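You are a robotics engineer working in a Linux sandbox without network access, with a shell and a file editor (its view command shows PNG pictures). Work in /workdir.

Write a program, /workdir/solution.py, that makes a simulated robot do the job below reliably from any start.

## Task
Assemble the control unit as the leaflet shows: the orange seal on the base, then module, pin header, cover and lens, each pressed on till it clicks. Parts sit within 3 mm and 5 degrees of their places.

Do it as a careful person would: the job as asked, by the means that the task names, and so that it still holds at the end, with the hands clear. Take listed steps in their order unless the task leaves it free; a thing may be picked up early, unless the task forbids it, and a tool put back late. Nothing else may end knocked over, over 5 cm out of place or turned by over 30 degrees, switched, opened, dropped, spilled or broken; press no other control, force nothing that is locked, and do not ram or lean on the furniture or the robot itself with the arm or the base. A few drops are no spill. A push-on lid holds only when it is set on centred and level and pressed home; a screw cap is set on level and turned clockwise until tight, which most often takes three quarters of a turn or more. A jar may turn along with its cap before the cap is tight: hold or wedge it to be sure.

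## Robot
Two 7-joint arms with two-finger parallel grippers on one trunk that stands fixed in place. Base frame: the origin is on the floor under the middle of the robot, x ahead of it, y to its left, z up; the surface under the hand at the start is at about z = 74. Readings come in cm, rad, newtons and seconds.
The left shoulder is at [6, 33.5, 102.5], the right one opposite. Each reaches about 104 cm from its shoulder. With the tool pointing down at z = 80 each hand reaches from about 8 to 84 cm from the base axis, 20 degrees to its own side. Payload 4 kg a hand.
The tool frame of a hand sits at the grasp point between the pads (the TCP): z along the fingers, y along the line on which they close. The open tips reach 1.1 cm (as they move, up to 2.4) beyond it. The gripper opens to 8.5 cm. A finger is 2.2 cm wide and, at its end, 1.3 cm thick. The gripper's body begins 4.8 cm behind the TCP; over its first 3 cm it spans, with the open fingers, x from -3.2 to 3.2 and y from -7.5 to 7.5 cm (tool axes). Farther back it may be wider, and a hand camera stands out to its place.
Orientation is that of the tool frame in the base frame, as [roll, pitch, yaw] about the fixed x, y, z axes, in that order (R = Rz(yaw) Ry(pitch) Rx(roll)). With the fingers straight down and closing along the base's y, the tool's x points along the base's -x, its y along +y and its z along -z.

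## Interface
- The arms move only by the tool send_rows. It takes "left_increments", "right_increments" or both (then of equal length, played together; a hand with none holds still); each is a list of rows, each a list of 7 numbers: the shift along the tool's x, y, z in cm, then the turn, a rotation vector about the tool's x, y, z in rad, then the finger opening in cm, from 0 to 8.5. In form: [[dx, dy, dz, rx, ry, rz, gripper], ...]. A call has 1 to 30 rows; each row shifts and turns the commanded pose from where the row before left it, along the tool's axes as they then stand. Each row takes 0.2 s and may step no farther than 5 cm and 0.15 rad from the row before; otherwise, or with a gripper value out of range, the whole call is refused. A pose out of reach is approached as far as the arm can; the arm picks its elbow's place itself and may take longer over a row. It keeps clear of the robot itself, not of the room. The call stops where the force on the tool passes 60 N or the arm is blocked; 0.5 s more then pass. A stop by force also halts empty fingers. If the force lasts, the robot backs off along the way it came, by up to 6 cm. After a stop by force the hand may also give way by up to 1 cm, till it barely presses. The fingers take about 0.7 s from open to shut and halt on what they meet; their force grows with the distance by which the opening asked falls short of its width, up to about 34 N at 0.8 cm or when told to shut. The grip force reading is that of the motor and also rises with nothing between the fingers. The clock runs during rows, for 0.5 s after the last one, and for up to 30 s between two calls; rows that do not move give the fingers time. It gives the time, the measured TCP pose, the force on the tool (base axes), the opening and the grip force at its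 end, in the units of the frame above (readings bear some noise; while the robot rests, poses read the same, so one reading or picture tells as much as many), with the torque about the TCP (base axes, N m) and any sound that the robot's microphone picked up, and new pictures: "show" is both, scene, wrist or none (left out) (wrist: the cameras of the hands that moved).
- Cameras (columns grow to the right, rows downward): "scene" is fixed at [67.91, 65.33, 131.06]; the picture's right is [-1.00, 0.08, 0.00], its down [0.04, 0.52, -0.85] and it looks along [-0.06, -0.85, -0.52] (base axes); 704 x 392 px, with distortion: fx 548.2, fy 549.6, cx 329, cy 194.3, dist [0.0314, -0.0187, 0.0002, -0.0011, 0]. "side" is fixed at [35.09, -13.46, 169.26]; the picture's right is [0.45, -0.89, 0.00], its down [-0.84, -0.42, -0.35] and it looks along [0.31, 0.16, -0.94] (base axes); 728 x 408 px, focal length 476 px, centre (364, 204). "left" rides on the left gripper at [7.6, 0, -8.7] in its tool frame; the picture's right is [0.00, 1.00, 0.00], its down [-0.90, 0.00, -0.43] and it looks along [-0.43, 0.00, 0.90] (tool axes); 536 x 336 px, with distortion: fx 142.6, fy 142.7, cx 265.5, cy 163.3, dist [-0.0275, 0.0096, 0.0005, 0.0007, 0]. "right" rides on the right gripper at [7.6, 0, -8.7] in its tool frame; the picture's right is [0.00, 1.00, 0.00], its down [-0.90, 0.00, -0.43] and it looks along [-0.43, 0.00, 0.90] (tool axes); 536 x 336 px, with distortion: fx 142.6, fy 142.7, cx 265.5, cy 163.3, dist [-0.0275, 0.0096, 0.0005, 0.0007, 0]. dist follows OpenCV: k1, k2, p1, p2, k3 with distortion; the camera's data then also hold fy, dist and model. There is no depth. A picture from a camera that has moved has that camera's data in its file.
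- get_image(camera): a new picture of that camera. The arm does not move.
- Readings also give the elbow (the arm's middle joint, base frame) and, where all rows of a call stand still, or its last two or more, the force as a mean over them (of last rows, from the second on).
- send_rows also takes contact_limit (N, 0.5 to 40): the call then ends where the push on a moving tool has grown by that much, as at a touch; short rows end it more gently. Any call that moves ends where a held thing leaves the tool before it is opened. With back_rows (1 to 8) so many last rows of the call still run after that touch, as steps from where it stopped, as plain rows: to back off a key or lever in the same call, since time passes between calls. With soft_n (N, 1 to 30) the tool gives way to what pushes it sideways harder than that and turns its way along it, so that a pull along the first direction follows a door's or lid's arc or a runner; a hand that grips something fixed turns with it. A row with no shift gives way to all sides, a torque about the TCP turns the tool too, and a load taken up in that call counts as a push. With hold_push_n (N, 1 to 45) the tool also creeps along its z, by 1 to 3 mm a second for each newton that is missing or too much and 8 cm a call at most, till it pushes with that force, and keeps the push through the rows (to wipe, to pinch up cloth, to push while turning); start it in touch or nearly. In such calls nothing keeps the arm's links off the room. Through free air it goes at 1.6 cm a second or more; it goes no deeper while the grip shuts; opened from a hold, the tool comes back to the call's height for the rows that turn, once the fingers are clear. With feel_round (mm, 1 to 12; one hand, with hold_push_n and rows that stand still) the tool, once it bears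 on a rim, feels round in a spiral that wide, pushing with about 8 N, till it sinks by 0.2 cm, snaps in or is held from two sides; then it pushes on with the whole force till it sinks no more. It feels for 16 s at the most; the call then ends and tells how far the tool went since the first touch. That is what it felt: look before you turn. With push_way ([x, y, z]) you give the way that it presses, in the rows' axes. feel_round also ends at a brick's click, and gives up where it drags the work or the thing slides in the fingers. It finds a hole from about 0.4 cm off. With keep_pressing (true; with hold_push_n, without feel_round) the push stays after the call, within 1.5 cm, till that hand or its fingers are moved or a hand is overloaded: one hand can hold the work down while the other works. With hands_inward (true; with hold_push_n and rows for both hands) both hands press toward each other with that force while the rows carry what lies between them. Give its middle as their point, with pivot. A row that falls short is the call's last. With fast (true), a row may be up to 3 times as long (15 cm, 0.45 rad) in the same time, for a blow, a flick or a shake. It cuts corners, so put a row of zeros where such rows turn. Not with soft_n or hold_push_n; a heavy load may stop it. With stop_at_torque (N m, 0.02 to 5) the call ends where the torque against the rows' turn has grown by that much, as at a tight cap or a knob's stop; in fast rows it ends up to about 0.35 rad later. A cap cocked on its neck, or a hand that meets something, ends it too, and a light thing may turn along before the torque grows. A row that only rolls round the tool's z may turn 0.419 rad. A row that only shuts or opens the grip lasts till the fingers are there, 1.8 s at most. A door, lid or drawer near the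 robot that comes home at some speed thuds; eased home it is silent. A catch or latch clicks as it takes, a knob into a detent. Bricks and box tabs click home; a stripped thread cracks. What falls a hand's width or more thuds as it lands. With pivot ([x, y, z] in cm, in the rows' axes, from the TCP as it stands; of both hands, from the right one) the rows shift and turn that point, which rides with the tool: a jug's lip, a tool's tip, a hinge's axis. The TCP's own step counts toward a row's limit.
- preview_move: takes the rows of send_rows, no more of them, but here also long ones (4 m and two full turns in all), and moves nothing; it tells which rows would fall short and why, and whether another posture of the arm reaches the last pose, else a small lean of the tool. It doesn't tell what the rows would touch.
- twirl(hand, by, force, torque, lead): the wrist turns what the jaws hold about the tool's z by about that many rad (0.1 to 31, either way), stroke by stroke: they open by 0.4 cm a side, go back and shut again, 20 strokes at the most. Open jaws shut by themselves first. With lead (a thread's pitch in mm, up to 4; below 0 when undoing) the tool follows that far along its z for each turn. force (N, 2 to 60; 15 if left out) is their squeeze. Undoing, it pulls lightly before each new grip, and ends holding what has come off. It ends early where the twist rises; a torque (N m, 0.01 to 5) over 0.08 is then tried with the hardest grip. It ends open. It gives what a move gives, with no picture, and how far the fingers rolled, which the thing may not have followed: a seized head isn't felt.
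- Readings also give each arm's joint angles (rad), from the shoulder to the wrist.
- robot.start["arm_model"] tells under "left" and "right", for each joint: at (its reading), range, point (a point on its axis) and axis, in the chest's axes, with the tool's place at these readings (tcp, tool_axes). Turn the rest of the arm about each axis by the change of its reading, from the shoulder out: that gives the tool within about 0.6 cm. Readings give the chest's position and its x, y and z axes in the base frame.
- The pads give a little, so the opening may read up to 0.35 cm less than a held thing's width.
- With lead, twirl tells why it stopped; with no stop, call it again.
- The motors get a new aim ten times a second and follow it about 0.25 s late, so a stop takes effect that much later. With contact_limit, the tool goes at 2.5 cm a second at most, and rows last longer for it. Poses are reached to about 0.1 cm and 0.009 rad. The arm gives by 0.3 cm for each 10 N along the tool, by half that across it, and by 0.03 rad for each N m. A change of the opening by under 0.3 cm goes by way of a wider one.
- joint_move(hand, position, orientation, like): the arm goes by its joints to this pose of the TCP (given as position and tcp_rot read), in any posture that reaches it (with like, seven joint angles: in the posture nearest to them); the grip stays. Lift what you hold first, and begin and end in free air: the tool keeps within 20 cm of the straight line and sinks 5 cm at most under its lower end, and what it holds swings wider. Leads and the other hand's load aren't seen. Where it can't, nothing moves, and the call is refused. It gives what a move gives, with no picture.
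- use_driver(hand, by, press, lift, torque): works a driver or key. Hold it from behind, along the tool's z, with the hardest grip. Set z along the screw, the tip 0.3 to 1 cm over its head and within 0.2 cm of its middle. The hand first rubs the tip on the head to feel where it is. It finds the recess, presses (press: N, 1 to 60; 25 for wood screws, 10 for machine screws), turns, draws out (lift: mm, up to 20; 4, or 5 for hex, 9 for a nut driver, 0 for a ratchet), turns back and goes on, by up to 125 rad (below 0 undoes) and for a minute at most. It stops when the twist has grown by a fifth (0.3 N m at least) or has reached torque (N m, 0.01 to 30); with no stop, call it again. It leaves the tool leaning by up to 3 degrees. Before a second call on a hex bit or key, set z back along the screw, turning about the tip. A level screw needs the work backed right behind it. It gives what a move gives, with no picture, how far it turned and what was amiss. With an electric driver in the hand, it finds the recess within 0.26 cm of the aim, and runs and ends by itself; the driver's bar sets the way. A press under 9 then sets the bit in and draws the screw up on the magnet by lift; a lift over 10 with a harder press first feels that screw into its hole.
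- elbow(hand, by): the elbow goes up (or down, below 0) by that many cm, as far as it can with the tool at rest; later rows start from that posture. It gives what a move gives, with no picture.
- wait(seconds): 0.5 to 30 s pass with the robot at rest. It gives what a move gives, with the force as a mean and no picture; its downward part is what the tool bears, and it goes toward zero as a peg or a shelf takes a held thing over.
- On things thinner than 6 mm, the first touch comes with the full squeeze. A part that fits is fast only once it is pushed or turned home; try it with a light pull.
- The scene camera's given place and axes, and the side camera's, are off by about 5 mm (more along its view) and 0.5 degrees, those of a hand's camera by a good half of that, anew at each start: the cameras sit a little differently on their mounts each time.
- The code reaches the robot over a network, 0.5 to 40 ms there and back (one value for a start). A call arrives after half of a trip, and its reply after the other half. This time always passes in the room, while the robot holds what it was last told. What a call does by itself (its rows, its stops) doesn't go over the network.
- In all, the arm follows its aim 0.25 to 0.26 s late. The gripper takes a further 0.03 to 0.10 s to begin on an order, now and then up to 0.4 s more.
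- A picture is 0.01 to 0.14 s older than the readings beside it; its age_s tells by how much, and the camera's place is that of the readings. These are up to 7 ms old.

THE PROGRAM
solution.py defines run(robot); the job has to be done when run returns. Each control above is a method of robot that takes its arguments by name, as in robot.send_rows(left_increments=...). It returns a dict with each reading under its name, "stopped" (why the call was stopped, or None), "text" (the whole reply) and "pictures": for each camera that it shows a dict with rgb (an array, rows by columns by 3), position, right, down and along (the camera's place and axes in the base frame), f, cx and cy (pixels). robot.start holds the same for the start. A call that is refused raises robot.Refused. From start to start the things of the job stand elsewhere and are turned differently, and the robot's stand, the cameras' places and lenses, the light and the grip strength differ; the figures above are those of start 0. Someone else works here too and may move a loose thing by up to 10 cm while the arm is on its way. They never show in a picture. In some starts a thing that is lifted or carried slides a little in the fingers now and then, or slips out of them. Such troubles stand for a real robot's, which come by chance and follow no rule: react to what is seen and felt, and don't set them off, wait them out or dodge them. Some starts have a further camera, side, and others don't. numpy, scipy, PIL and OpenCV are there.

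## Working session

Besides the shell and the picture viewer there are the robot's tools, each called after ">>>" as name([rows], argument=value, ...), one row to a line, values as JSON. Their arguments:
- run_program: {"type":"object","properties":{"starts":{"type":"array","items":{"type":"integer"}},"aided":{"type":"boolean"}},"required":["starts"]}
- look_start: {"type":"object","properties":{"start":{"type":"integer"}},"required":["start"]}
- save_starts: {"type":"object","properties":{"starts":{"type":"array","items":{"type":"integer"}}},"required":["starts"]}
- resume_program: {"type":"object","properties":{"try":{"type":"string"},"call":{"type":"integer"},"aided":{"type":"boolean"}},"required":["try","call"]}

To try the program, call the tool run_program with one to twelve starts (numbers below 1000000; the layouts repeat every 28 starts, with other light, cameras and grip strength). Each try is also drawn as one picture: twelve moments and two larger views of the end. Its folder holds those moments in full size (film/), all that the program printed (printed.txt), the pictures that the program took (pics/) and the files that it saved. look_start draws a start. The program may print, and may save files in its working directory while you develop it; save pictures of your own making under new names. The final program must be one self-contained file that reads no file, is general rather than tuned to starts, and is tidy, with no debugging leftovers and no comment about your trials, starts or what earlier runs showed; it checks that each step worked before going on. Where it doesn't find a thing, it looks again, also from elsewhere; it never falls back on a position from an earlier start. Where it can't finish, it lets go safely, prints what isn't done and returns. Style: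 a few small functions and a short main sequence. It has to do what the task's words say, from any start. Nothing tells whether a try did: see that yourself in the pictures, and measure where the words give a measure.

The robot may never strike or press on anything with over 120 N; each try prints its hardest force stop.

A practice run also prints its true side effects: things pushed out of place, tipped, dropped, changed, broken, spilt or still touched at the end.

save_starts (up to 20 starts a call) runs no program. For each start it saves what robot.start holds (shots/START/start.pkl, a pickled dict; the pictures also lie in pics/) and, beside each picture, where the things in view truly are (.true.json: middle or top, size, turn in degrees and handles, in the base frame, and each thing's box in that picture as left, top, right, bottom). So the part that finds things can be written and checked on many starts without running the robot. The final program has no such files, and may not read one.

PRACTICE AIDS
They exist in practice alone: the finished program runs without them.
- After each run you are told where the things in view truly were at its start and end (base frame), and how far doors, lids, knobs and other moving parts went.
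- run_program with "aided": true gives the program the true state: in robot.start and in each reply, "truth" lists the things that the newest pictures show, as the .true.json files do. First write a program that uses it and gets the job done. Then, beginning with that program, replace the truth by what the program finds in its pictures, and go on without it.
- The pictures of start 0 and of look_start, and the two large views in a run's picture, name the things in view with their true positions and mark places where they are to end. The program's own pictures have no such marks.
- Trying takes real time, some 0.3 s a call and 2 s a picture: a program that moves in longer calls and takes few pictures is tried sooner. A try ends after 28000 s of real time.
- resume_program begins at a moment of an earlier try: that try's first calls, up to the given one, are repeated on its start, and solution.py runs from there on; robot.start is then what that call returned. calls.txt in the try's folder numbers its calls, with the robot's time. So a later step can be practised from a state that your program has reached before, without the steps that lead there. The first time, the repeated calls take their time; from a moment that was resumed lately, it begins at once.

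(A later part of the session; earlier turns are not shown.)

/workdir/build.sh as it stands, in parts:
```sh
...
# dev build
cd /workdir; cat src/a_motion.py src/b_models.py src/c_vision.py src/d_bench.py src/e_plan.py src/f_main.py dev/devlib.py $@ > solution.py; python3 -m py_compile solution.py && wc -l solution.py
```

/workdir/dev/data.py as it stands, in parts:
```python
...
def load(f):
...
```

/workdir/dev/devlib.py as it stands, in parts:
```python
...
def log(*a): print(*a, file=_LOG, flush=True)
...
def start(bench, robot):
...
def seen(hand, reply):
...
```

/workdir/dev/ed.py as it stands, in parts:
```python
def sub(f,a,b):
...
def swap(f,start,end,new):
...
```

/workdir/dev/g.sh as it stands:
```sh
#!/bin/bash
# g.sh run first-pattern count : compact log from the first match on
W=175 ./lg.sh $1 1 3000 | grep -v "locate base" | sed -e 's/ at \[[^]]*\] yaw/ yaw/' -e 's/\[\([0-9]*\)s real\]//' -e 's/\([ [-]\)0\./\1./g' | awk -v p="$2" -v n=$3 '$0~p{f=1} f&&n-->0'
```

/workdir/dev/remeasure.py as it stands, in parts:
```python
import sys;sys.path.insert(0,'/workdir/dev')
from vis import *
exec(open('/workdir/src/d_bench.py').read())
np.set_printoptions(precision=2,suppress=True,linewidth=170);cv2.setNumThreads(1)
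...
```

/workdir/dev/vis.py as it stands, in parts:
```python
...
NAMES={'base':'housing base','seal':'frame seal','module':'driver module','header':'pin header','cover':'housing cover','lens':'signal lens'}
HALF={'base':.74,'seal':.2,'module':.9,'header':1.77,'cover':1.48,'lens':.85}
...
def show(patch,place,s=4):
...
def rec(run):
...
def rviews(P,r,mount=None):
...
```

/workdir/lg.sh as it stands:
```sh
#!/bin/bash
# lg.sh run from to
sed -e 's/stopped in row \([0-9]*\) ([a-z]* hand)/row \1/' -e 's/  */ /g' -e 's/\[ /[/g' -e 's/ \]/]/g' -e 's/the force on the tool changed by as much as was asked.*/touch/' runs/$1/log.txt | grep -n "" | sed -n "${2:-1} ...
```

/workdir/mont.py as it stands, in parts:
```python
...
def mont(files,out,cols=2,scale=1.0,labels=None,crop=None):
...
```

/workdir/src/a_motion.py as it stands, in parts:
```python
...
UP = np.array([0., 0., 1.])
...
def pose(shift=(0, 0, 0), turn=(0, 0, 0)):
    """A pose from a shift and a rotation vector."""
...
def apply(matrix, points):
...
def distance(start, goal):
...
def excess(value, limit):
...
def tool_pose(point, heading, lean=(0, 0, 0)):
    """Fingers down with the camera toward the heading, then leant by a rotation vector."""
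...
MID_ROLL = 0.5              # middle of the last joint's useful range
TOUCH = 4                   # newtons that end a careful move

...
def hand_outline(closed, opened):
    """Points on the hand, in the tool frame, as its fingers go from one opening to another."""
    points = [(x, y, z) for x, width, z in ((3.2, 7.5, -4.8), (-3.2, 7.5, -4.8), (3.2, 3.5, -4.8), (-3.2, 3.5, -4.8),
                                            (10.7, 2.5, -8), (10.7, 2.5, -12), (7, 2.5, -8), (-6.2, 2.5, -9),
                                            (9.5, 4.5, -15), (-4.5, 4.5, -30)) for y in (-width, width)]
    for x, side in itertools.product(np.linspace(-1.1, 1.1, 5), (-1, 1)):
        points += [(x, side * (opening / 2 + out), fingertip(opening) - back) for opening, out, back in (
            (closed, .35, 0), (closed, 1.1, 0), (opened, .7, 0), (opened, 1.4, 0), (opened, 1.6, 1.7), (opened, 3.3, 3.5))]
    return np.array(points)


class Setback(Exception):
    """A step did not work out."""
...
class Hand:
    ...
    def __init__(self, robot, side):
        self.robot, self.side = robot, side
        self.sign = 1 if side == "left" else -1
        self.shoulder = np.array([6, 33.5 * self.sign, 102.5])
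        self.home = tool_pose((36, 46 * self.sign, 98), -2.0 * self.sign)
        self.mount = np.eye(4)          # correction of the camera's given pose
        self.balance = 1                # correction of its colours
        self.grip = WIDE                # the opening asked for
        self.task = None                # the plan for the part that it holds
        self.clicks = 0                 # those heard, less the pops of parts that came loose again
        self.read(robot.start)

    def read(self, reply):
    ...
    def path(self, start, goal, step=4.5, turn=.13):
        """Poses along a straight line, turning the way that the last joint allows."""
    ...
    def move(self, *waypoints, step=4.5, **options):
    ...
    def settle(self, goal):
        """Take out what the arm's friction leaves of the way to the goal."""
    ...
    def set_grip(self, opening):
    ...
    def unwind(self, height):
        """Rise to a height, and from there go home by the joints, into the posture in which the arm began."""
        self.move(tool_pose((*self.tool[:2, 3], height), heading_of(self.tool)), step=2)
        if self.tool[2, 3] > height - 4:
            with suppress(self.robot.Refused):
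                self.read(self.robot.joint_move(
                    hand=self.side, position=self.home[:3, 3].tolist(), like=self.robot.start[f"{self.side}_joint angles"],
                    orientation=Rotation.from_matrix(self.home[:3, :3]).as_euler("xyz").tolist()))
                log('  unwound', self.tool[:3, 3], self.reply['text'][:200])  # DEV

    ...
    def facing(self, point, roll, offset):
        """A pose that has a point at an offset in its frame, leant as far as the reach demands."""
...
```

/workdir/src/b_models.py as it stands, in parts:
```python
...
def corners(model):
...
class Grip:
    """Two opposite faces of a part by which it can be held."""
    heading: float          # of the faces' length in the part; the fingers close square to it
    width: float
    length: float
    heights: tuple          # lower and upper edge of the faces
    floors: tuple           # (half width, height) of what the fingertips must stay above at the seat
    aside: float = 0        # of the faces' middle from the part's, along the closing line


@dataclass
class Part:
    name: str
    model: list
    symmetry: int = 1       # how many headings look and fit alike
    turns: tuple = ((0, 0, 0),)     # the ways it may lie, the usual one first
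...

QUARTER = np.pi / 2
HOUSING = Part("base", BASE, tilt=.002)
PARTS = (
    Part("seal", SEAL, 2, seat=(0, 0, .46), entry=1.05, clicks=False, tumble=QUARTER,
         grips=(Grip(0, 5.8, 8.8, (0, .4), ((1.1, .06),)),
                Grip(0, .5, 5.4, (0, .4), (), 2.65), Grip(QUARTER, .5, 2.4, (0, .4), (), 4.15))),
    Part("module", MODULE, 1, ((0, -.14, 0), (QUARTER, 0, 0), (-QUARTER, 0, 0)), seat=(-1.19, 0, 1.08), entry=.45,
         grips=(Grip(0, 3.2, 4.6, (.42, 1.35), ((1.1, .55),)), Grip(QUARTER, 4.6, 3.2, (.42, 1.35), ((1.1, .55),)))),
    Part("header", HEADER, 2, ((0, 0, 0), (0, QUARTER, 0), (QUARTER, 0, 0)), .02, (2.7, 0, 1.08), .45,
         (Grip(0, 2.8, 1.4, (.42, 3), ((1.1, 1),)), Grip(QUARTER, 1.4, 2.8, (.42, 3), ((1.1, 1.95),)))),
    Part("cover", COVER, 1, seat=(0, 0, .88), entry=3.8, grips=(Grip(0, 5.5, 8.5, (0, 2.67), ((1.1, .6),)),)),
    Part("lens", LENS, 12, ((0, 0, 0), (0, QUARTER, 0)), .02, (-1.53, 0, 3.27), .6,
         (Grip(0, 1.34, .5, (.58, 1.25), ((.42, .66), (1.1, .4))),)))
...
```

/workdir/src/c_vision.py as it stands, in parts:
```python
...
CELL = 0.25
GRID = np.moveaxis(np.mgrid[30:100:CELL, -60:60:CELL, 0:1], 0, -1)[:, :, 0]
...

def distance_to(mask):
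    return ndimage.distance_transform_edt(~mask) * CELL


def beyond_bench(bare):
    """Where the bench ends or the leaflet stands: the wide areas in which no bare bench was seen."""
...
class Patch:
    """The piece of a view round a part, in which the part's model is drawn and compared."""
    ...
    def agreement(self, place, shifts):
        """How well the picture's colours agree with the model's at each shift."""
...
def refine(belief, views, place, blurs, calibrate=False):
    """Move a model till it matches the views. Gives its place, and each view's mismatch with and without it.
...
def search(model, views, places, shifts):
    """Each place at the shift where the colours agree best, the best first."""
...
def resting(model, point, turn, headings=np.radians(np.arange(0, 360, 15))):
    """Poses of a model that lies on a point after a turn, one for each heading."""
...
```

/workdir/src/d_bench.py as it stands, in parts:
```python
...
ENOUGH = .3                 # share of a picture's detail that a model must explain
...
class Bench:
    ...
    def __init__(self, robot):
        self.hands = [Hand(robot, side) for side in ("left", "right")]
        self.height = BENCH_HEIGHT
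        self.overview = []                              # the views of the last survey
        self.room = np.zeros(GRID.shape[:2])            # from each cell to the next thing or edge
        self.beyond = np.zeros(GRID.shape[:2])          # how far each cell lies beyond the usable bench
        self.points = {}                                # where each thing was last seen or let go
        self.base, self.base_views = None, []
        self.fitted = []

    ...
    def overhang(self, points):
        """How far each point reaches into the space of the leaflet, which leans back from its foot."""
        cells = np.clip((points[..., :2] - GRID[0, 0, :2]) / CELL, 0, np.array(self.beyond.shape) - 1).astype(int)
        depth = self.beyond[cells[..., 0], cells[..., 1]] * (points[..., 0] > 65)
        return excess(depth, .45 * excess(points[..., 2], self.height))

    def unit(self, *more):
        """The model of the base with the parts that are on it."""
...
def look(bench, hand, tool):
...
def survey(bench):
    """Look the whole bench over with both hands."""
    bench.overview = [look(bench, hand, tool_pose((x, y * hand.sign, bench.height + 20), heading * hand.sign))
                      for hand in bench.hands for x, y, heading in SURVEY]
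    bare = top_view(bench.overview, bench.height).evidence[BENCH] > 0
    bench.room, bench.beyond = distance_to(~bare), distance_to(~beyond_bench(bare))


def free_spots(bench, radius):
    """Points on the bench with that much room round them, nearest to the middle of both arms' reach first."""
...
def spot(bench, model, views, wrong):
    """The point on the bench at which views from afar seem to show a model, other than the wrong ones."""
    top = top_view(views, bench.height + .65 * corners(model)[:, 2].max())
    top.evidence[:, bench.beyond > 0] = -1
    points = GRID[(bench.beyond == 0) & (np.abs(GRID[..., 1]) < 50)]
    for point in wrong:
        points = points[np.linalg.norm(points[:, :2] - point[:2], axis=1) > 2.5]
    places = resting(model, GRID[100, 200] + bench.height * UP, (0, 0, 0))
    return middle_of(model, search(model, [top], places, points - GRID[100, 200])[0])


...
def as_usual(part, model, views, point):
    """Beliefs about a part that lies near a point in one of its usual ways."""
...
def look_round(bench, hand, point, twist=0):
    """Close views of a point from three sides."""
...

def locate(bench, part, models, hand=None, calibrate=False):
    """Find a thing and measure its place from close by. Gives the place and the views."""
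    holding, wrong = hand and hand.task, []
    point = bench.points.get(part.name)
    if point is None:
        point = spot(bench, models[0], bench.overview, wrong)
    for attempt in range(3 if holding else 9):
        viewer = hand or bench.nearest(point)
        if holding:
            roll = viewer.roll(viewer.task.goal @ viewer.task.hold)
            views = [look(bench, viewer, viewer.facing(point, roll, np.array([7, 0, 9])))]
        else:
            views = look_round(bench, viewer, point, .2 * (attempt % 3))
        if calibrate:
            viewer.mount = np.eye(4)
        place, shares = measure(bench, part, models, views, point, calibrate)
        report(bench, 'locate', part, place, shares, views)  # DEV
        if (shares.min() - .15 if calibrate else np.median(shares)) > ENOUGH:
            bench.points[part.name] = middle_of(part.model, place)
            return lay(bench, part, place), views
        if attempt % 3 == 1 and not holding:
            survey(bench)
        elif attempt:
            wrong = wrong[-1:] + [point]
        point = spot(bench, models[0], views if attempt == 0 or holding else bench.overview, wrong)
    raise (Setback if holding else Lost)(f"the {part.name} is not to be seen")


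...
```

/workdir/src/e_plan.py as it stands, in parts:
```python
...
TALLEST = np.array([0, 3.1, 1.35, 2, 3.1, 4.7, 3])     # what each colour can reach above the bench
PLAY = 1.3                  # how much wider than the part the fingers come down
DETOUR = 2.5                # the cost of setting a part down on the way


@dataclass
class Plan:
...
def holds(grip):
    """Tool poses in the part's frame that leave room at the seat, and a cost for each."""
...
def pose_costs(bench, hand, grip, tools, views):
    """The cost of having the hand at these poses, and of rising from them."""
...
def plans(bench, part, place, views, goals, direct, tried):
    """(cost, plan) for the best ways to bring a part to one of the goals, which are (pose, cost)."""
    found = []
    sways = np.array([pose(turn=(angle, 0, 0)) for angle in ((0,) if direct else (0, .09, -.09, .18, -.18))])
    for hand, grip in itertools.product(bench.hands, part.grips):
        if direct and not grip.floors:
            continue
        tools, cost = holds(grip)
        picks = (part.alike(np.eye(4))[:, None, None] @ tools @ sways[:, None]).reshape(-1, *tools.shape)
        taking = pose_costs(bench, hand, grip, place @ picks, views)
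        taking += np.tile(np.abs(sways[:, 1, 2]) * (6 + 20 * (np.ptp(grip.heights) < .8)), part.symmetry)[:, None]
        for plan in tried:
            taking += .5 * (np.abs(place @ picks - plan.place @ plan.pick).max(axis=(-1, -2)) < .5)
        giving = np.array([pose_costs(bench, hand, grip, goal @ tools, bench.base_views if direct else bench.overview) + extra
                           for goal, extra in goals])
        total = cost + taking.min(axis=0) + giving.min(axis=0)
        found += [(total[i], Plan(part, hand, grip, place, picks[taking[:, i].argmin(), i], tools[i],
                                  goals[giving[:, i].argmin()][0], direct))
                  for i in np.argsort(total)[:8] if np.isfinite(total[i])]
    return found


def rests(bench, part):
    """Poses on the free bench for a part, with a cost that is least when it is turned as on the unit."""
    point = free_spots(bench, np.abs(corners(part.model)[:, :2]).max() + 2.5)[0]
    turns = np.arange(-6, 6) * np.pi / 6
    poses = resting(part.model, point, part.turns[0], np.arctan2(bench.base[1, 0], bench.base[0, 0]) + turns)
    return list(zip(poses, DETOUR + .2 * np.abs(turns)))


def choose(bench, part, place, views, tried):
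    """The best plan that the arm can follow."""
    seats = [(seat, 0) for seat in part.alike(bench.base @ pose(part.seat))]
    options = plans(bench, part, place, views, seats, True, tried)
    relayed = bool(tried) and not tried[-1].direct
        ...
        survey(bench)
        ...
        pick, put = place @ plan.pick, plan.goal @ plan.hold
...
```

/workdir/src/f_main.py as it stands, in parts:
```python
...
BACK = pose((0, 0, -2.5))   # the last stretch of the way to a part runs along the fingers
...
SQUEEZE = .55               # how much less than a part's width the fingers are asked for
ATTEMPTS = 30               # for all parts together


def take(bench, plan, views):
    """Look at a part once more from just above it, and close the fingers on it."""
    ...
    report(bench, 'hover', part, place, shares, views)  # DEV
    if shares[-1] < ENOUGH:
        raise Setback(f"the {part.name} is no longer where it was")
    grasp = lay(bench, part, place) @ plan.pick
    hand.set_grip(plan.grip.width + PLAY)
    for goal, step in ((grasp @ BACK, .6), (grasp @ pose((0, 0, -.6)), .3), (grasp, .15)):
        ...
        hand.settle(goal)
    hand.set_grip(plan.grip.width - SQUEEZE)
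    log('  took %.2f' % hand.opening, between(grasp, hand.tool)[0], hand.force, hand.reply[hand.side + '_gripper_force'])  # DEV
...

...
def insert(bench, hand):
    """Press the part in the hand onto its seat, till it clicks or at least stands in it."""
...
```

```bash
cd /workdir && cat > dev/slips.py <<'E'
import re,glob,sys
for f in sorted(sum((glob.glob(f'/workdir/runs/{p}*/log.txt') for p in sys.argv[1:]),[])):
    L=[re.sub(r'\[ +','[',re.sub(' +',' ',l)) for l in open(f)]
    for i,l in enumerate(L):
        if m:=re.match(r'SETBACK the (\w+) has slipped',l):
            if any('SCENARIO drop' in x for x in L[i-3:i]): continue
            j=max(k for k in range(i) if L[k].startswith(' took'))
            stage='hover' if any('truly off' in x for x in L[j:i]) else 'looked' if any('locate base' in x for x in L[j:i]) else 'carry'
            at=re.search(r'(\[.*?\])',L[i-1]) if '>' in L[i-1][:4] else None
            mv=next((x for x in L[i:i+8] if x.startswith(' moved') and m[1] in x),'').strip()
            print(f.split('/')[3][:3],f.split('/')[3][9:],m[1],stage,at[1] if at else '',mv.split(' ',3)[-1].replace(',',''))
E
python3 dev/slips.py 015 016 019 | cut -c1-110
```

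```text
015 0 seal carry [51.6 -13.5 82.88] [50.5 2.8 74.2] -> [49.4 -13.1 75.1] 99.0 11
015 2 seal looked [48.78 6.14 78.39] [43.5 1.5 82.0] -> [49.1 5.5 75.6] -140.0 12
015 2 seal looked [46.46 4.05 82.54] [43.4 1.5 82.0] -> [45.0 4.5 75.3] -131.0 13
015 26 seal carry [63.57 1.07 81.4 ] [65.8 31.2 74.2] -> [64.1 10.8 74.7] -173.0 7
015 26 seal carry [64.88 10.45 82.18] [64.1 10.8 74.7] -> [64.0 9.4 74.7] -167.0 7
015 26 seal carry  
015 26 lens carry [72.88 -6.34 83.21] [75.9 -5.0 74.8] -> [74.6 -4.5 74.7] -133.0 90
015 5 module carry [62.47 -1.88 82.5 ] 
015 5 module looked  [49.3 -5.5 77.4] -> [49.4 -5.4 76.1] -94.0 0
015 5 module looked [49.01 -5.35 82.57] [49.7 0.5 81.7] -> [-29.0 -78.9 0.8] 148.0 8
015 6 seal carry [63.92 -1.09 83.61] [58.7 23.6 74.2] -> [62.7 4.3 74.5] 48.0 4
015 8 seal looked  [58.6 -24.5 76.8] -> [58.6 -24.5 74.7] 10.0 0
016 2 seal carry [61.06 9.32 82.02] [67.8 26.2 74.5] -> [67.4 20.6 75.4] 98.0 16
016 2 seal carry [43.86 1.52 83.81] [67.4 20.6 75.4] -> [50.0 6.2 75.7] -171.0 0
016 2 lens carry [50.05 -2.37 83.35] [66.3 -12.0 74.8] -> [57.9 -6.9 74.7] -134.0 90
016 24 seal carry [57.37 -5.36 82.41] [54.2 2.2 74.2] -> [56.4 -2.5 74.2] -109.0 0
016 24 module carry [60.06 -24.55 83.36] [51.3 -5.8 74.8] -> [55.7 -14.7 74.8] -89.0 8
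016 26 seal carry  [65.8 31.2 74.2] -> [63.3 -5.0 74.2] -148.0 0
016 26 seal hover [68.26 -14.58 77.13] [68.4 -14.2 76.5] -> [68.4 -14.0 74.7] -149.0 0
016 26 module hover [67.38 -14.64 78.62] [67.5 -14.8 76.8] -> [67.2 -14.8 76.0] 31.0 0
016 26 cover carry [63.57 -29.36 82.4 ] 
016 5 seal carry [49.8 0.47 83.62] [65.2 20.4 74.9] -> [54.9 6.7 74.2] 101.0 0
016 5 module carry [63.03 -1.42 82.4 ] 
016 5 module carry  [64.5 -0.2 74.8] -> [44.5 -5.0 74.8] -94.0 8
016 6 module carry [55.01 5.38 83.32] [49.3 11.3 74.8] -> [52.4 6.3 74.8] 145.0 8
016 6 module carry  [52.4 6.3 74.8] -> [52.4 2.6 74.8] 150.0 8
016 8 seal carry [56.27 -7.41 82.06] [57.9 0.0 74.2] -> [57.5 -5.6 76.1] 8.0 42
019 15 seal carry [65.82 4.46 83.52] 
019 15 seal carry [64.59 7.55 85.3 ] 
019 15 seal carry [68.17 -5.39 77.65] [60.2 7.3 75.6] -> [67.5 -0.9 74.2] 105.0 0
019 15 seal looked  [62.3 -10.1 82.2] -> [57.1 -5.1 75.0] 135.0 3
019 15 module carry [62.21 22.36 83.28] [69.7 19.8 75.3] -> [68.8 22.7 75.2] 36.0 19
019 15 header carry [63.85 14.92 84.01] [66.3 20.5 75.4] -> [63.2 16.9 75.8] -41.0 180
019 8 seal hover [55.32 -25.45 77.16] [58.6 -24.7 76.5] -> [58.8 -24.5 74.7] -170.0 0
019 9 seal hover [53.77 9.78 77.34] [52.9 10.6 76.3] -> [53.5 10.7 75.0] 122.0 6
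019 9 module carry [62.55 8.65 83.06] 
019 9 lens carry [52.63 9.17 83.59] [56.7 -3.8 74.8] -> [55.5 0.4 74.8] -16.0 0
```

```bash
cd /workdir && cat > /tmp/e.py <<'E'
import sys; sys.path.insert(0,'/workdir/dev')
from ed import *
sub('a_motion.py','tool_pose((36, 46 * self.sign, 98)','tool_pose((42, 55 * self.sign, 93)')
sub('a_motion.py','(opened, 1.4, 0), (opened, 1.6, 1.7)','(opened, 1.6, 0), (opened, 1.8, 1.7)')
sub('a_motion.py','''TOUCH = 4 ''','''POSTURE = [-.5, .4, 0, 1.75, 0, 1, 2.4]     # about the joint angles at home
TOUCH = 4 ''')
sub('a_motion.py','into the posture in which the arm began','into the usual posture')
sub('a_motion.py','height - 4:','height - 8:')
sub('a_motion.py','like=self.robot.start[f"{self.side}_joint angles"],','like=POSTURE,')
sub('a_motion.py',", self.reply['text'][:200])",", self.reply[self.side + '_joint angles'])")
sub('b_models.py','''    aside: float = 0        # of the faces' middle from the part's, along the closing line
''','''    aside: float = 0        # of the faces' middle from the part's, along the closing line

    @property
    def overturn(self):
        """The half turn about the closing line that leaves the faces where they are."""
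        middle = pose(np.mean(self.heights) * UP, self.heading * UP)
        return middle @ pose(turn=(0, np.pi, 0)) @ np.linalg.inv(middle)
''')
sub('b_models.py','''QUARTER = np.pi / 2
''','''QUARTER = np.pi / 2
OVERTURNED = (np.pi, 0, 0)
''')
sub('b_models.py','''(-QUARTER, 0, 0)), seat=(-1.19, 0, 1.08), entry=.45,
''','''(-QUARTER, 0, 0), OVERTURNED), .3, (-1.19, 0, 1.08), .45,
''')
sub('b_models.py','         grips=(Grip(0, 3.2,','         (Grip(0, 3.2,')
sub('b_models.py','(0, QUARTER, 0), (QUARTER, 0, 0)), .02','(0, QUARTER, 0), (QUARTER, 0, 0), OVERTURNED), .02')
sub('b_models.py','''COVER, 1, seat=(0, 0, .88), entry=3.8, grips=(Grip''','''COVER, 1, ((0, 0, 0), (0, 1, 0), (0, -1, 0), OVERTURNED), .3, (0, 0, .88), 3.8,
         (Grip''')
sub('b_models.py','((0, 0, 0), (0, QUARTER, 0)), .02','((0, 0, 0), (0, QUARTER, 0), OVERTURNED), .02')
sub('d_bench.py','''        self.beyond = np.zeros(GRID.shape[:2])          # how far each cell lies beyond the usable bench
''','''        self.beyond = np.zeros(GRID.shape[:2])          # how far each cell lies beyond the usable bench, or within (< 0)
''')
sub('d_bench.py','''        cells = np.clip((points[..., :2] - GRID[0, 0, :2]) / CELL, 0, np.array(self.beyond.shape) - 1).astype(int)
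        depth = self.beyond[cells[..., 0], cells[..., 1]] * (points[..., 0] > 65)
''','''        depth = self.beyond[cells(points)] * (points[..., 0] > 65)
''')
sub('c_vision.py','''def distance_to(''','''def cells(points):
    """The index of the grid cells under these points."""
    index = np.clip((points[..., :2] - GRID[0, 0, :2]) / CELL, 0, np.subtract(GRID.shape[:2], 1)).astype(int)
    return index[..., 0], index[..., 1]


def distance_to(''')
sub('d_bench.py','''    bench.room, bench.beyond = distance_to(~bare), distance_to(~beyond_bench(bare))
''','''    outside = beyond_bench(bare)
    bench.room, bench.beyond = distance_to(~bare), distance_to(~outside) - distance_to(outside)
''')
sub('d_bench.py','(bench.beyond == 0)','(bench.beyond < 0)')
sub('d_bench.py','''def locate(''','''def glance(bench, hand, point):
    """A view of a point from a loaded hand, turned so that the load hangs over the bare bench and far from its edge."""
    wanted = hand.roll(hand.task.goal @ hand.task.hold)
    rolls = np.r_[wanted, -1.8:3:.3]
    tools = np.array([hand.facing(point, roll, np.array([7, 0, 9])) for roll in rolls])
    below = cells(tools[:, :3, 3])
    cost = np.abs(rolls - wanted) + excess(bench.beyond[below], -9) + .3 * excess(4, bench.room[below])
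    return [look(bench, hand, tools[cost.argmin()])]


def locate(''')
sub('d_bench.py','''        if holding:
            roll = viewer.roll(viewer.task.goal @ viewer.task.hold)
            views = [look(bench, viewer, viewer.facing(point, roll, np.array([7, 0, 9])))]
        else:
            views = look_round(bench, viewer, point, .2 * (attempt % 3))
''','''        views = glance(bench, viewer, point) if holding else look_round(bench, viewer, point, .2 * (attempt % 3))
''')
sub('e_plan.py','PLAY = 1.3 ','PLAY = 1.1 ')
sub('e_plan.py','''DETOUR = 2.5                # the cost of setting a part down on the way
''','''DETOUR = 2.5                # the cost of setting a part down on the way
HOPELESS = 20               # the cost from which a plan is not tried
''')
sub('e_plan.py','''        tools, cost = holds(grip)
''','''        tools, cost = holds(grip)
        if place[2, 2] < -.2 and not direct:
            tools, cost = np.r_[tools, grip.overturn @ tools], np.r_[cost, cost]
''')
sub('e_plan.py','''        giving = np.array([pose_costs(bench, hand, grip, goal @ tools, bench.base_views if direct else bench.overview) + extra
                           for goal, extra in goals])
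        total = cost + taking.min(axis=0) + giving.min(axis=0)
        found += [(total[i], Plan(part, hand, grip, place, picks[taking[:, i].argmin(), i], tools[i],
                                  goals[giving[:, i].argmin()][0], direct))
                  for i in np.argsort(total)[:8] if np.isfinite(total[i])]
''','''        cost = cost + taking.min(axis=0)
        good = np.flatnonzero(cost < HOPELESS / 2)
        giving = np.array([pose_costs(bench, hand, grip, goal @ tools[good], bench.base_views if direct else bench.overview) + extra
                           for goal, extra in goals])
        ranking = sorted(zip(cost[good] + giving.min(axis=0), good, giving.argmin(axis=0)))
        found += [(total, Plan(part, hand, grip, place, picks[taking[:, i].argmin(), i], tools[i], goals[goal][0], direct))
                  for total, i, goal in ranking[:8] if total < HOPELESS]
''')
swap('e_plan.py','def rests(','def choose','''def rests(bench, part):
    """Poses on the free bench for a part, with a cost that is least when it stands as it would on the unit."""
    point = free_spots(bench, np.abs(corners(part.model)[:, :2]).max() + 2.5)[0]
    angles = np.arange(-6, 6) * np.pi / 6
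    headings = np.arctan2(bench.base[1, 0], bench.base[0, 0]) + angles
    return [(place, DETOUR + 2 * np.linalg.norm(turn) + .2 * abs(angle))
            for turn in part.turns for place, angle in zip(resting(part.model, point, turn, headings), angles)]


''')
sub('f_main.py','''def take(''','''def reach_down(hand, grasp, opening):
    """Bring the open fingers round a part; if they meet something, draw them back and give False."""
    hand.set_grip(opening)
    for goal, step in ((grasp @ BACK, .6), (grasp @ pose((0, 0, -.6)), .3), (grasp, .15)):
        if not hand.move(goal, step=step, contact_limit=TOUCH) and distance(hand.tool, goal) > .2:
            hand.move(hand.tool @ BACK, step=.6)
            return False
        hand.settle(goal)
    return True


def take(''')
swap('f_main.py','    hand.set_grip(plan.grip.width + PLAY)','    hand.set_grip(plan.grip.width - SQ','''    if not any(reach_down(hand, grasp, plan.grip.width + play) for play in (PLAY, PLAY / 2)):
        raise Setback(f"something is in the way to the {part.name}")
''')
sub('f_main.py','shares[-1] < ENOUGH:','shares[-1] < ENOUGH / 2:')
sub('f_main.py','ATTEMPTS = 30 ','ATTEMPTS = 24 ')
E
python3 /tmp/e.py; ./build.sh; python3 dev/remeasure.py 019_start14:41 019_start11:38 019_start7:41 019_start15:126
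```

```text
1257 solution.py
019_start14:41 module old [0.43 0.42 0.46] new [0.9  0.84 0.94] err [0.1  0.01 0.06] tilt 179.1 180 4s
019_start11:38 module old [0.83 0.7  0.71] new [0.82 0.7  0.72] err [-0.17  0.05  0.6 ] tilt 17.4 180 4s
019_start7:41 module old [0.79 0.79 0.8 ] new [0.84 0.83 0.9 ] err [-0.06  0.11 -0.01] tilt 179.0 180 5s
019_start15:126 header old [0.7  0.72 0.74] new [0.79 0.88 0.83] err [ 0.07 -0.03 -0.06] tilt 178.4 180 4s
```

```bash
cd /workdir && cat > dev/hyp.py <<'E'
import sys;sys.path.insert(0,'/workdir/dev')
from vis import *
exec(open('/workdir/src/d_bench.py').read())
np.set_printoptions(precision=2,suppress=True,linewidth=170);cv2.setNumThreads(1)
ims=[]
for a in sys.argv[1:]:
    run,k=a.split(':');P,R=rec(run);r=[r for r in R if r['last']==int(k) and r['tag']=='locate'][0]
    part=[p for p in PARTS if p.name==r['part']][0];vs=rviews(P,r);t=P[r['last']]['truth'][NAMES[part.name]]
    out=[]
    for b in as_usual(part,part.model,vs,np.r_[t['centre'][:2],r['height']]+(.8,-.5,0)):
        pl,mm=refine(b,vs,b.place,(3,2,2,1.3));ag=sum(Patch(v,part.model,pl,4).agreement(pl,np.zeros((1,3)))[0] for v in vs)
        out.append((np.diff(mm).sum(),pl))
        print('tilt %3.0f gain %6.0f agree %5.0f'%(np.degrees(np.arccos(pl[2,2])),np.diff(mm).sum(),ag),1-mm[:,0]/mm[:,1],mm.sum(0),apply(pl,HALF[part.name]*UP[None])[0]-t['centre'])
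    for pl in (max(out,key=lambda o:o[0])[1],max([o for o in out if o[1][2,2]<-.5],key=lambda o:o[0])[1]): ims+=[show(Patch(v,part.model,pl,10),pl,3) for v in vs]
mont(ims,'pics/m.png',6)
E
python3 dev/hyp.py 019_start11:38
```

```text
tilt  17 gain   3410 agree   856 [0.87 0.78 0.8 ] [ 763.41 4172.92] [-0.18  0.11  0.59]
tilt  18 gain   3411 agree   858 [0.86 0.77 0.81] [ 796.58 4208.04] [-0.18  0.1   0.59]
tilt  16 gain   3206 agree   870 [0.85 0.74 0.73] [ 935.24 4140.76] [-0.17  0.17  0.61]
tilt  16 gain   3328 agree   461 [0.83 0.77 0.76] [ 891.07 4218.64] [-0.17  0.06  0.61]
tilt 101 gain   1436 agree   840 [0.43 0.34 0.31] [2533.52 3969.87] [-0.52  0.24  1.37]
tilt  80 gain   1126 agree   363 [0.36 0.24 0.25] [2820.63 3947.05] [-0.52  0.14  1.25]
tilt  90 gain    982 agree   540 [0.46 0.16 0.06] [3102.36 4084.48] [-0.25  0.15  1.44]
tilt  79 gain   1091 agree   394 [0.41 0.1  0.26] [2986.32 4077.31] [-0.06  0.1   1.08]
tilt 166 gain   2927 agree  1631 [0.86 0.55 0.72] [1242.26 4169.7 ] [-0.16  0.08  0.58]
tilt 166 gain   2859 agree   885 [0.78 0.67 0.63] [1264.4  4123.65] [-0.15  0.12  0.59]
```

View /workdir/pics/m.png

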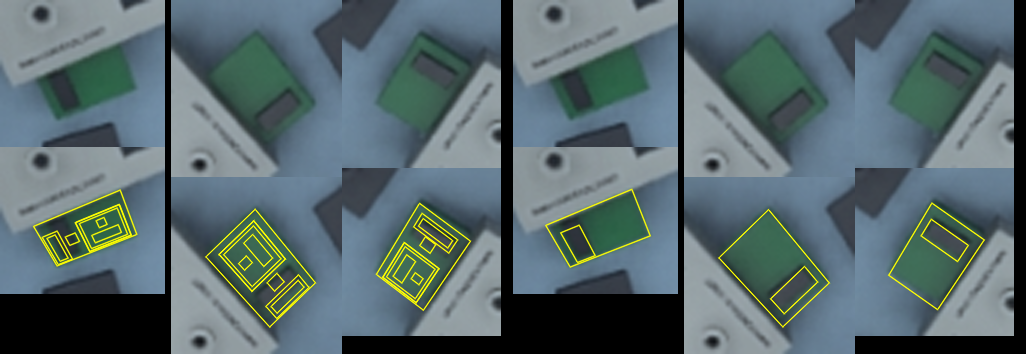

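```bash
cd /workdir && cat > dev/hypall.py <<'E'
import sys,glob;sys.path.insert(0,'/workdir/dev')
import os;os.environ['OPENBLAS_NUM_THREADS']='1'
from vis import *
exec(open('/workdir/src/d_bench.py').read())
cv2.setNumThreads(1)
def one(run):
    P,R=rec(run);res=[];seen=set()
    for r in R:
        if r['tag']!='locate' or r['part'] in('base','seal') or np.median(r['shares'])<.3: continue
        part=[p for p in PARTS if p.name==r['part']][0];t=P[r['last']]['truth'][NAMES[part.name]]
        key=(part.name,tuple(np.round(np.array(t['centre'])/2)),t['tilt']//10)
        if key in seen: continue
        seen.add(key);vs=rviews(P,r);out=[]
        for b in as_usual(part,part.model,vs,np.r_[t['centre'][:2],r['height']]+(.8,-.5,0)):
            pl,mm=refine(b,vs,b.place,(3,2,2,1.3));ag=sum(Patch(v,part.model,pl,4).agreement(pl,np.zeros((1,3)))[0] for v in vs)
            tilt=np.degrees(np.arccos(np.clip(pl[2,2],-1,1)));per=360/part.symmetry;dy=(np.degrees(np.arctan2(pl[1,0],pl[0,0]))-t['yaw']+per/2)%per-per/2
            err=np.linalg.norm(apply(pl,HALF[part.name]*UP[None])[0]-t['centre'])
            out.append((np.diff(mm).sum(),ag,abs(tilt-t['tilt'])<20 and (abs(dy)<20 or 45<t['tilt']<135) and err<.7,tilt))
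        res.append((run,r['last'],part.name,t['tilt'],np.array(out)))
    return res
if __name__=='__main__':
    from multiprocessing import Pool
    runs=[f.split('/')[3] for p in sys.argv[1:] for f in sorted(glob.glob(f'/workdir/runs/{p}*/rec.pkl'))]
    res=sum(Pool(2).map(one,runs,1),[]);pickle.dump(res,open('/tmp/hyp.pkl','wb'))
    for k in (0,.5,1,2,4,100):
        print(k,len(res),[(r[0][:3]+r[0][9:],r[1],r[2],r[3],int(r[4][:,2].any())) for r in res if not r[4][(r[4][:,0]+k*r[4][:,1]).argmax(),2]])
E
time python3 dev/hypall.py 016 019
```

```text
0 98 [('01624', 85, 'lens', 0, 1), ('0165', 68, 'lens', 0, 1), ('0169', 42, 'lens', 0, 1), ('01911', 38, 'module', 180, 1), ('01912', 93, 'lens', 180, 1), ('0199', 99, 'lens', 0, 1)]
0.5 98 [('0160', 45, 'lens', 0, 1), ('0162', 68, 'lens', 0, 1), ('01624', 85, 'lens', 0, 1), ('01626', 65, 'lens', 0, 1), ('0165', 68, 'lens', 0, 1), ('0169', 42, 'lens', 0, 1), ('01911', 38, 'module', 180, 1), ('01912', 93, 'lens', 180, 1), ('0199', 99, 'lens', 0, 1)]
1 98 [('0160', 45, 'lens', 0, 1), ('0161', 49, 'lens', 0, 1), ('0162', 68, 'lens', 0, 1), ('01624', 85, 'lens', 0, 1), ('01626', 65, 'lens', 0, 1), ('0165', 68, 'lens', 0, 1), ('0169', 42, 'lens', 0, 1), ('01910', 134, 'lens', 0, 1), ('01912', 86, 'lens', 0, 1), ('01912', 93, 'lens', 180, 1), ('0199', 99, 'lens', 0, 1), ('0199', 112, 'lens', 0, 1)]
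2 98 [('0160', 45, 'lens', 0, 1), ('0161', 49, 'lens', 0, 1), ('01613', 42, 'lens', 0, 1), ('0162', 68, 'lens', 0, 1), ('01624', 85, 'lens', 0, 1), ('01626', 65, 'lens', 0, 1), ('0163', 42, 'lens', 0, 1), ('0165', 68, 'lens', 0, 1), ('0169', 42, 'lens', 0, 1), ('0191', 42, 'lens', 0, 1), ('01910', 127, 'lens', 0, 1), ('01910', 134, 'lens', 0, 1), ('01912', 86, 'lens', 0, 1), ('01912', 93, 'lens', 180, 1), ('0193', 54, 'lens', 0, 1), ('0199', 99, 'lens', 0, 1), ('0199', 112, 'lens', 0, 1)]
4 98 [('0160', 45, 'lens', 0, 1), ('0161', 43, 'cover', 0, 1), ('0161', 49, 'lens', 0, 1), ('01613', 42, 'lens', 0, 1), ('0162', 68, 'lens', 0, 1), ('01624', 85, 'lens', 0, 1), ('01626', 65, 'lens', 0, 1), ('0163', 42, 'lens', 0, 1), ('0165', 68, 'lens', 0, 1), ('0169', 42, 'lens', 0, 1), ('0191', 36, 'cover', 0, 1), ('0191', 42, 'lens', 0, 1), ('01910', 127, 'lens', 0, 1), ('01910', 134, 'lens', 0, 1), ('01912', 86, 'lens', 0, 1), ('01912', 93, 'lens', 180, 1), ('0193', 54, 'lens', 0, 1), ('0199', 99, 'lens', 0, 1), ('0199', 112, 'lens', 0, 1)]
100 98 [('0160', 45, 'lens', 0, 1), ('0161', 43, 'cover', 0, 1), ('0161', 49, 'lens', 0, 1), ('01613', 42, 'lens', 0, 1), ('0162', 68, 'lens', 0, 1), ('01624', 73, 'header', 0, 1), ('01624', 85, 'lens', 0, 1), ('01626', 65, 'lens', 0, 1), ('0163', 42, 'lens', 0, 1), ('0165', 48, 'module', 8, 1), ('0165', 68, 'lens', 0, 1), ('0166', 59, 'lens', 0, 1), ('0169', 42, 'lens', 0, 1), ('0191', 36, 'cover', 0, 1), ('0191', 42, 'lens', 0, 1), ('01910', 31, 'module', 1, 1), ('01910', 127, 'lens', 0, 1), ('01910', 134, 'lens', 0, 1), ('01912', 31, 'module', 22, 1), ('01912', 38, 'module', 8, 1), ('01912', 86, 'lens', 0, 1), ('01912', 93, 'lens', 180, 1), ('01912', 104, 'lens', 82, 1), ('0193', 54, 'lens', 0, 1), ('0199', 99, 'lens', 0, 1), ('0199', 112, 'lens',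 0, 1)]
real	3m53.885s
user	7m27.428s
sys	0m2.643s
```

```bash
cd /workdir && python3 - <<'E'
import pickle,numpy as np
res=pickle.load(open('/tmp/hyp.pkl','rb'))
for n in ('lens','module','header','cover'):
  o=[]
  for r in res:
    if r[2]!=n or 45<r[3]<135: continue
    a=r[4];u=a[a[:,3]<45];d=a[a[:,3]>135]
    if not len(d): continue
    u=u[u[:,0].argmax()];d=d[d[:,0].argmax()]
    o.append((r[3]>90,round(d[0]/u[0],2),round(d[1]/u[1],2)))
  print(n,'upright',sorted((float(x[1]),float(x[2])) for x in o if not x[0])[-9:],'\n  overturned',[(float(x[1]),float(x[2])) for x in o if x[0]])
E
dev/g.sh 019_start12 "SCENARIO drop lens" 24 | cut -c1-140; python3 dev/crop.py 019_start12:91,92,93,94:lens:1.6 016_start24:83,84,85,86:lens:1.6 016_start2:76,77,78,79:lens:1.6
```

```text
lens upright [(0.99, 1.04), (0.99, 1.05), (0.99, 1.05), (1.0, 1.01), (1.0, 1.03), (1.0, 1.05), (1.0, 1.05), (1.01, 1.03), (1.01, 1.04)] 
  overturned [(0.97, 1.01)]
module upright [(0.58, 0.84), (0.58, 0.84), (0.59, 0.75), (0.59, 0.85), (0.6, 0.72), (0.61, 0.65), (0.62, 0.74), (0.65, 1.01), (0.65, 1.16)] 
  overturned [(0.86, 1.9), (1.07, 1.72), (1.0, 1.7), (1.02, 1.77), (1.03, 1.76), (1.06, 1.76), (1.02, 1.65)]
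header upright [(0.99, 0.43), (0.99, 0.44), (0.99, 0.45), (0.99, 0.46), (0.99, 0.47), (0.99, 0.47), (0.99, 0.47), (1.0, 0.42), (1.0, 0.43)] 
  overturned [(1.13, 1.0), (1.12, 1.1)]
cover upright [(0.52, 0.91), (0.53, 0.85), (0.53, 0.88), (0.53, 0.88), (0.53, 0.92), (0.54, 0.85), (0.54, 0.85), (0.55, 0.98), (0.67, 0.95)] 
  overturned []
89:SCENARIO drop lens [64.35 -4.95 83.14]
90:SETBACK the lens has slipped out of the fingers
91: moved signal lens [62.7, -34.9, 74.8] -> [64.0, -1.7, 74.8] 176.0 180
93:sits lens r #90 yaw 6 tilt .0 share [. . .] | err [.16 -5.78 3.32] yaw 10 true tilt 180 | vs expected [.1 -.01 .] [-. . -.1]
94:locate lens r #93 yaw 85 tilt 87.9 share [.93 .95 .9] | err [.04 -.07 -.04] yaw -1 true tilt 180
95:PLAN lens cost 3.16 right width 1.3 hold [2.08 . 2.26] lean 20/70 roll 1.0/1.8 direct True 
96:hover lens r #94 yaw 79 tilt 89.9 share [.94 .93 .91 .93] | err [. -.05 -.15] yaw -7 true tilt 180
97: took 1.28 [.01 -.04 .05] [.3 .4 .5] 15.6
99: truly off [.02 -.04] slid .08 tilt 90 yaw 0
100: > right 980s [64.33 -9.53 79.78] row 6: touch
101: pushed [.23 .02 -.12] 2.6 2 row 6: touch
103: truly off [.03 .06] slid .02 tilt 75 yaw 3
104: > right 1003s [64.34 -9.52 79.81] row 4: touch
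105: pushed [.26 .01 -.11] .8 2 row 4: touch
106: moved signal lens [64.1, -7.5, 79.5] -> [64.1, -7.6, 78.5] -170.0 76
108:sits lens r #101 yaw 5 tilt .0 share [.77 .78 .78] | err [.01 .21 -.13] yaw -5 true tilt 76 | vs expected [.07 .09 .26] [-. . -.9]
109: > right 1052s [64.13 -7.42 81.54] row 5: touch
110: pushed [.03 .1 -.28] 1.7 2 row 5: touch
111: > right 1070s [68.2 -7.1 81.02] row 4: touch
112: pushed [-.03 -.07 .01] 1.8 2 row 4: touch
113:locate lens r #104 yaw 93 tilt 83.4 share [.87 .86 .85] | err [.03 .07 -.22] yaw -4 true tilt 82
114:PLAN lens cost .54 left width 1.3 hold [-.65 . 3.16] lean 77/6 roll 1.2/2.4 direct True 
115:hover lens l #108 yaw 92 tilt 83.2 share [.86 .87 .86 .84] | err [-.02 .07 -.18] yaw -5 true tilt 82
116: took 1.41 [.05 -. .06] [-.4 -1.7 3.] 20.8
```

View /workdir/pics/m.png

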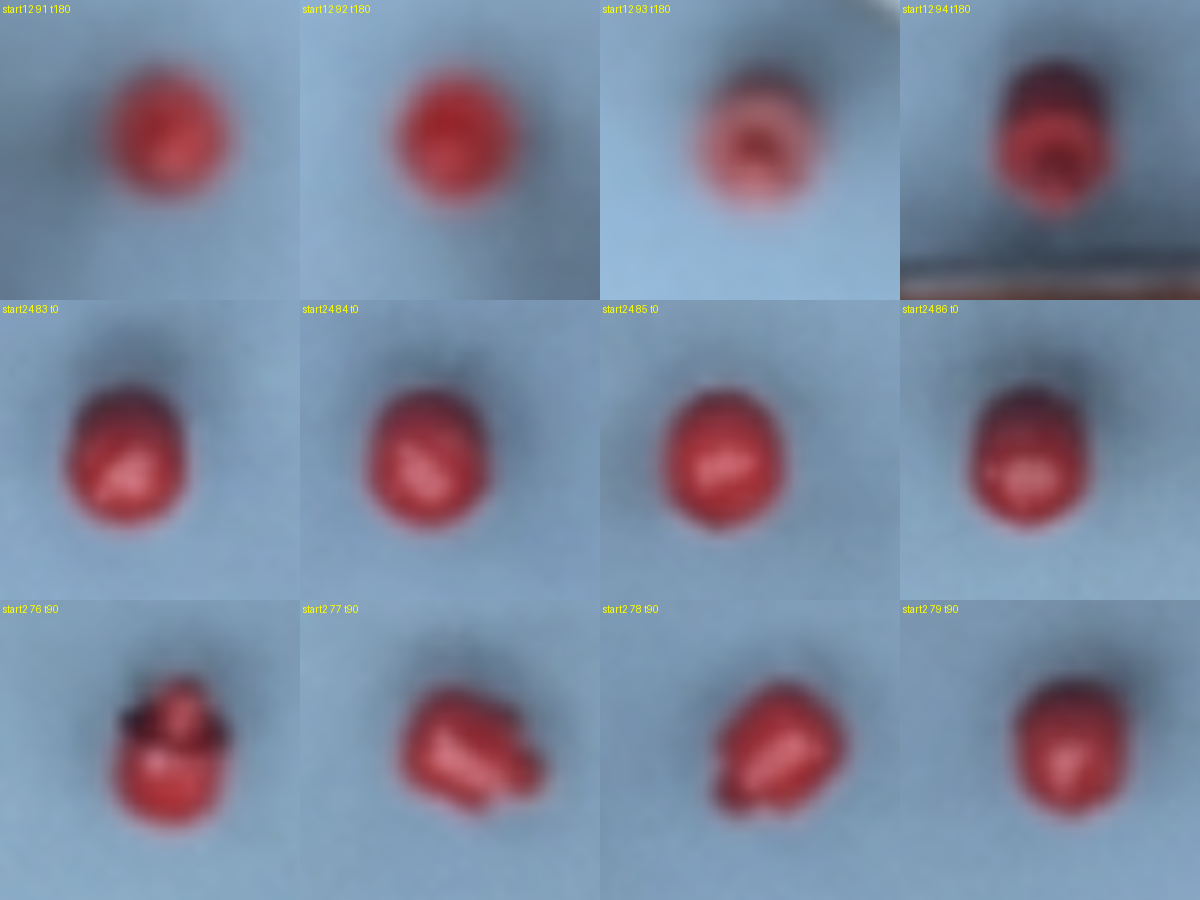

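```bash
cd /workdir && python3 - <<'E'
import pickle,numpy as np
res=pickle.load(open('/tmp/hyp.pkl','rb'))
for k in (0,.5,1,1.5,2,3):
    bad=[];marg=[]
    for r in res:
        a=r[4]
        if r[2]=='lens': a=a[a[:,3]<135]
        s=a[:,0]+k*a[:,1]
        if not a[s.argmax(),2]: bad.append((r[0][:3]+r[0][9:],r[1],r[2],r[3]))
        elif (a[:,2]==0).any(): marg.append((round(float(s[a[:,2]==0].max()/s.max()),3),r[2],r[3]))
    print(k,bad,sorted(marg)[-7:])
E
```

```text
0 [('01911', 38, 'module', 180), ('01912', 93, 'lens', 180)] [(0.993, 'header', 0), (0.993, 'header', 0), (0.994, 'header', 0), (0.994, 'header', 0), (0.995, 'header', 0), (0.997, 'header', 0), (0.998, 'module', 180)]
0.5 [('01911', 38, 'module', 180), ('01912', 93, 'lens', 180)] [(0.967, 'lens', 0), (0.967, 'lens', 82), (0.968, 'lens', 0), (0.971, 'lens', 0), (0.971, 'lens', 0), (0.976, 'lens', 0), (0.998, 'lens', 0)]
1 [('01910', 134, 'lens', 0), ('01912', 93, 'lens', 180)] [(0.965, 'lens', 0), (0.966, 'lens', 0), (0.969, 'lens', 0), (0.969, 'lens', 0), (0.969, 'lens', 0), (0.97, 'lens', 82), (0.972, 'lens', 0)]
1.5 [('01910', 134, 'lens', 0), ('01912', 93, 'lens', 180)] [(0.963, 'lens', 0), (0.963, 'lens', 0), (0.967, 'lens', 0), (0.97, 'lens', 0), (0.971, 'lens', 0), (0.971, 'lens', 0), (0.973, 'lens', 82)]
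2 [('01910', 134, 'lens', 0), ('01912', 93, 'lens', 180)] [(0.961, 'lens', 0), (0.961, 'lens', 0), (0.965, 'lens', 0), (0.968, 'lens', 0), (0.972, 'lens', 0), (0.972, 'lens', 0), (0.975, 'lens', 82)]
3 [('01910', 134, 'lens', 0), ('01912', 93, 'lens', 180)] [(0.963, 'lens', 0), (0.965, 'lens', 0), (0.966, 'header', 0), (0.974, 'lens', 0), (0.974, 'lens', 0), (0.978, 'lens', 82), (0.992, 'cover', 0)]
```

```bash
cd /workdir && python3 - <<'E'
s=open('/tmp/hb.py').read()
s=s.replace("            if (a[:,2]==0).any(): m","            if not a[:,2].any(): print(r[:3],a.round());continue\n            if (a[:,2]==0).any(): m").replace("    for k in (0,1,2):","    pickle.dump(res,open('/tmp/hb.pkl','wb'))\n    for k in (0,1,2):")
open('/tmp/hb.py','w').write(s)
E
time python3 /tmp/hb.py 016
```

```text
('016_start3', 17, (0, 1)) [[1068. 1195.    0.]
 [1226. 1160.    0.]
 [ 423. 1200.    0.]
 [1141.  773.    0.]]
('016_start3', 44, (4, 1)) [[ -366.  5067.     0.]
 [ -283.  4878.     0.]
 [-1086.  4781.     0.]
 [ -478.  4599.     0.]]
0 65 [(0.747, (4, 1)), (0.748, (1, 1)), (0.755, (1, 1)), (0.755, (3, 1)), (0.761, (1, 1)), (0.767, (3, 1)), (0.773, (3, 1)), (0.809, (3, 1))]
('016_start3', 17, (0, 1)) [[1068. 1195.    0.]
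 [1226. 1160.    0.]
 [ 423. 1200.    0.]
 [1141.  773.    0.]]
('016_start3', 44, (4, 1)) [[ -366.  5067.     0.]
 [ -283.  4878.     0.]
 [-1086.  4781.     0.]
 [ -478.  4599.     0.]]
1 65 [(0.754, (0, 3)), (0.756, (1, 1)), (0.759, (1, 3)), (0.765, (1, 1)), (0.77, (0, 3)), (0.772, (1, 3)), (0.775, (0, 3)), (0.79, (1, 1))]
('016_start3', 17, (0, 1)) [[1068. 1195.    0.]
 [1226. 1160.    0.]
 [ 423. 1200.    0.]
 [1141.  773.    0.]]
('016_start3', 44, (4, 1)) [[ -366.  5067.     0.]
 [ -283.  4878.     0.]
 [-1086.  4781.     0.]
 [ -478.  4599.     0.]]
2 65 [(0.77, (1, 3)), (0.772, (0, 3)), (0.775, (0, 3)), (0.784, (1, 1)), (0.785, (1, 3)), (0.789, (0, 3)), (0.79, (0, 3)), (0.802, (1, 1))]
real	1m29.145s
user	2m41.231s
sys	0m1.552s
```

```bash
cd /workdir && W=170 ./lg.sh 016_start3 | grep -E "#1[5-9] |#4[3-6] |moved housing base" | cut -c1-150; python3 dev/pic.py 016_start3:17:0,0,536,336 016_start3:44:0,0,536,336
```

```text
5:locate seal l #15 at [49.73 25.63 74.22] yaw 61 tilt 0.2 share [0.94 0.93 0.94] | err [-0.07 -0.07 0.02] yaw 1 true tilt 0
7:hover seal l #16 at [49.73 25.62 74.2] yaw 60 tilt 0.0 share [0.94] | err [-0.07 -0.08 0.] yaw 0 true tilt 0
9:locate base l #17 at [45.76 -23.93 74.76] yaw 1 tilt 0.0 share [0.67] | err [-0.04 -0.03 0.05] yaw -0 true tilt 0
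45:hover lens r #43 at [69.6 -25.71 74.81] yaw 15 tilt 0.0 share [0.95] | err [-0.1 -0.01 0.06] yaw 8 true tilt 0
47:locate base r #44 at [45.73 -23.95 74.76] yaw 1 tilt 0.0 share [0.86] | err [-0.07 -0.05 0.05] yaw 0 true tilt 0
```

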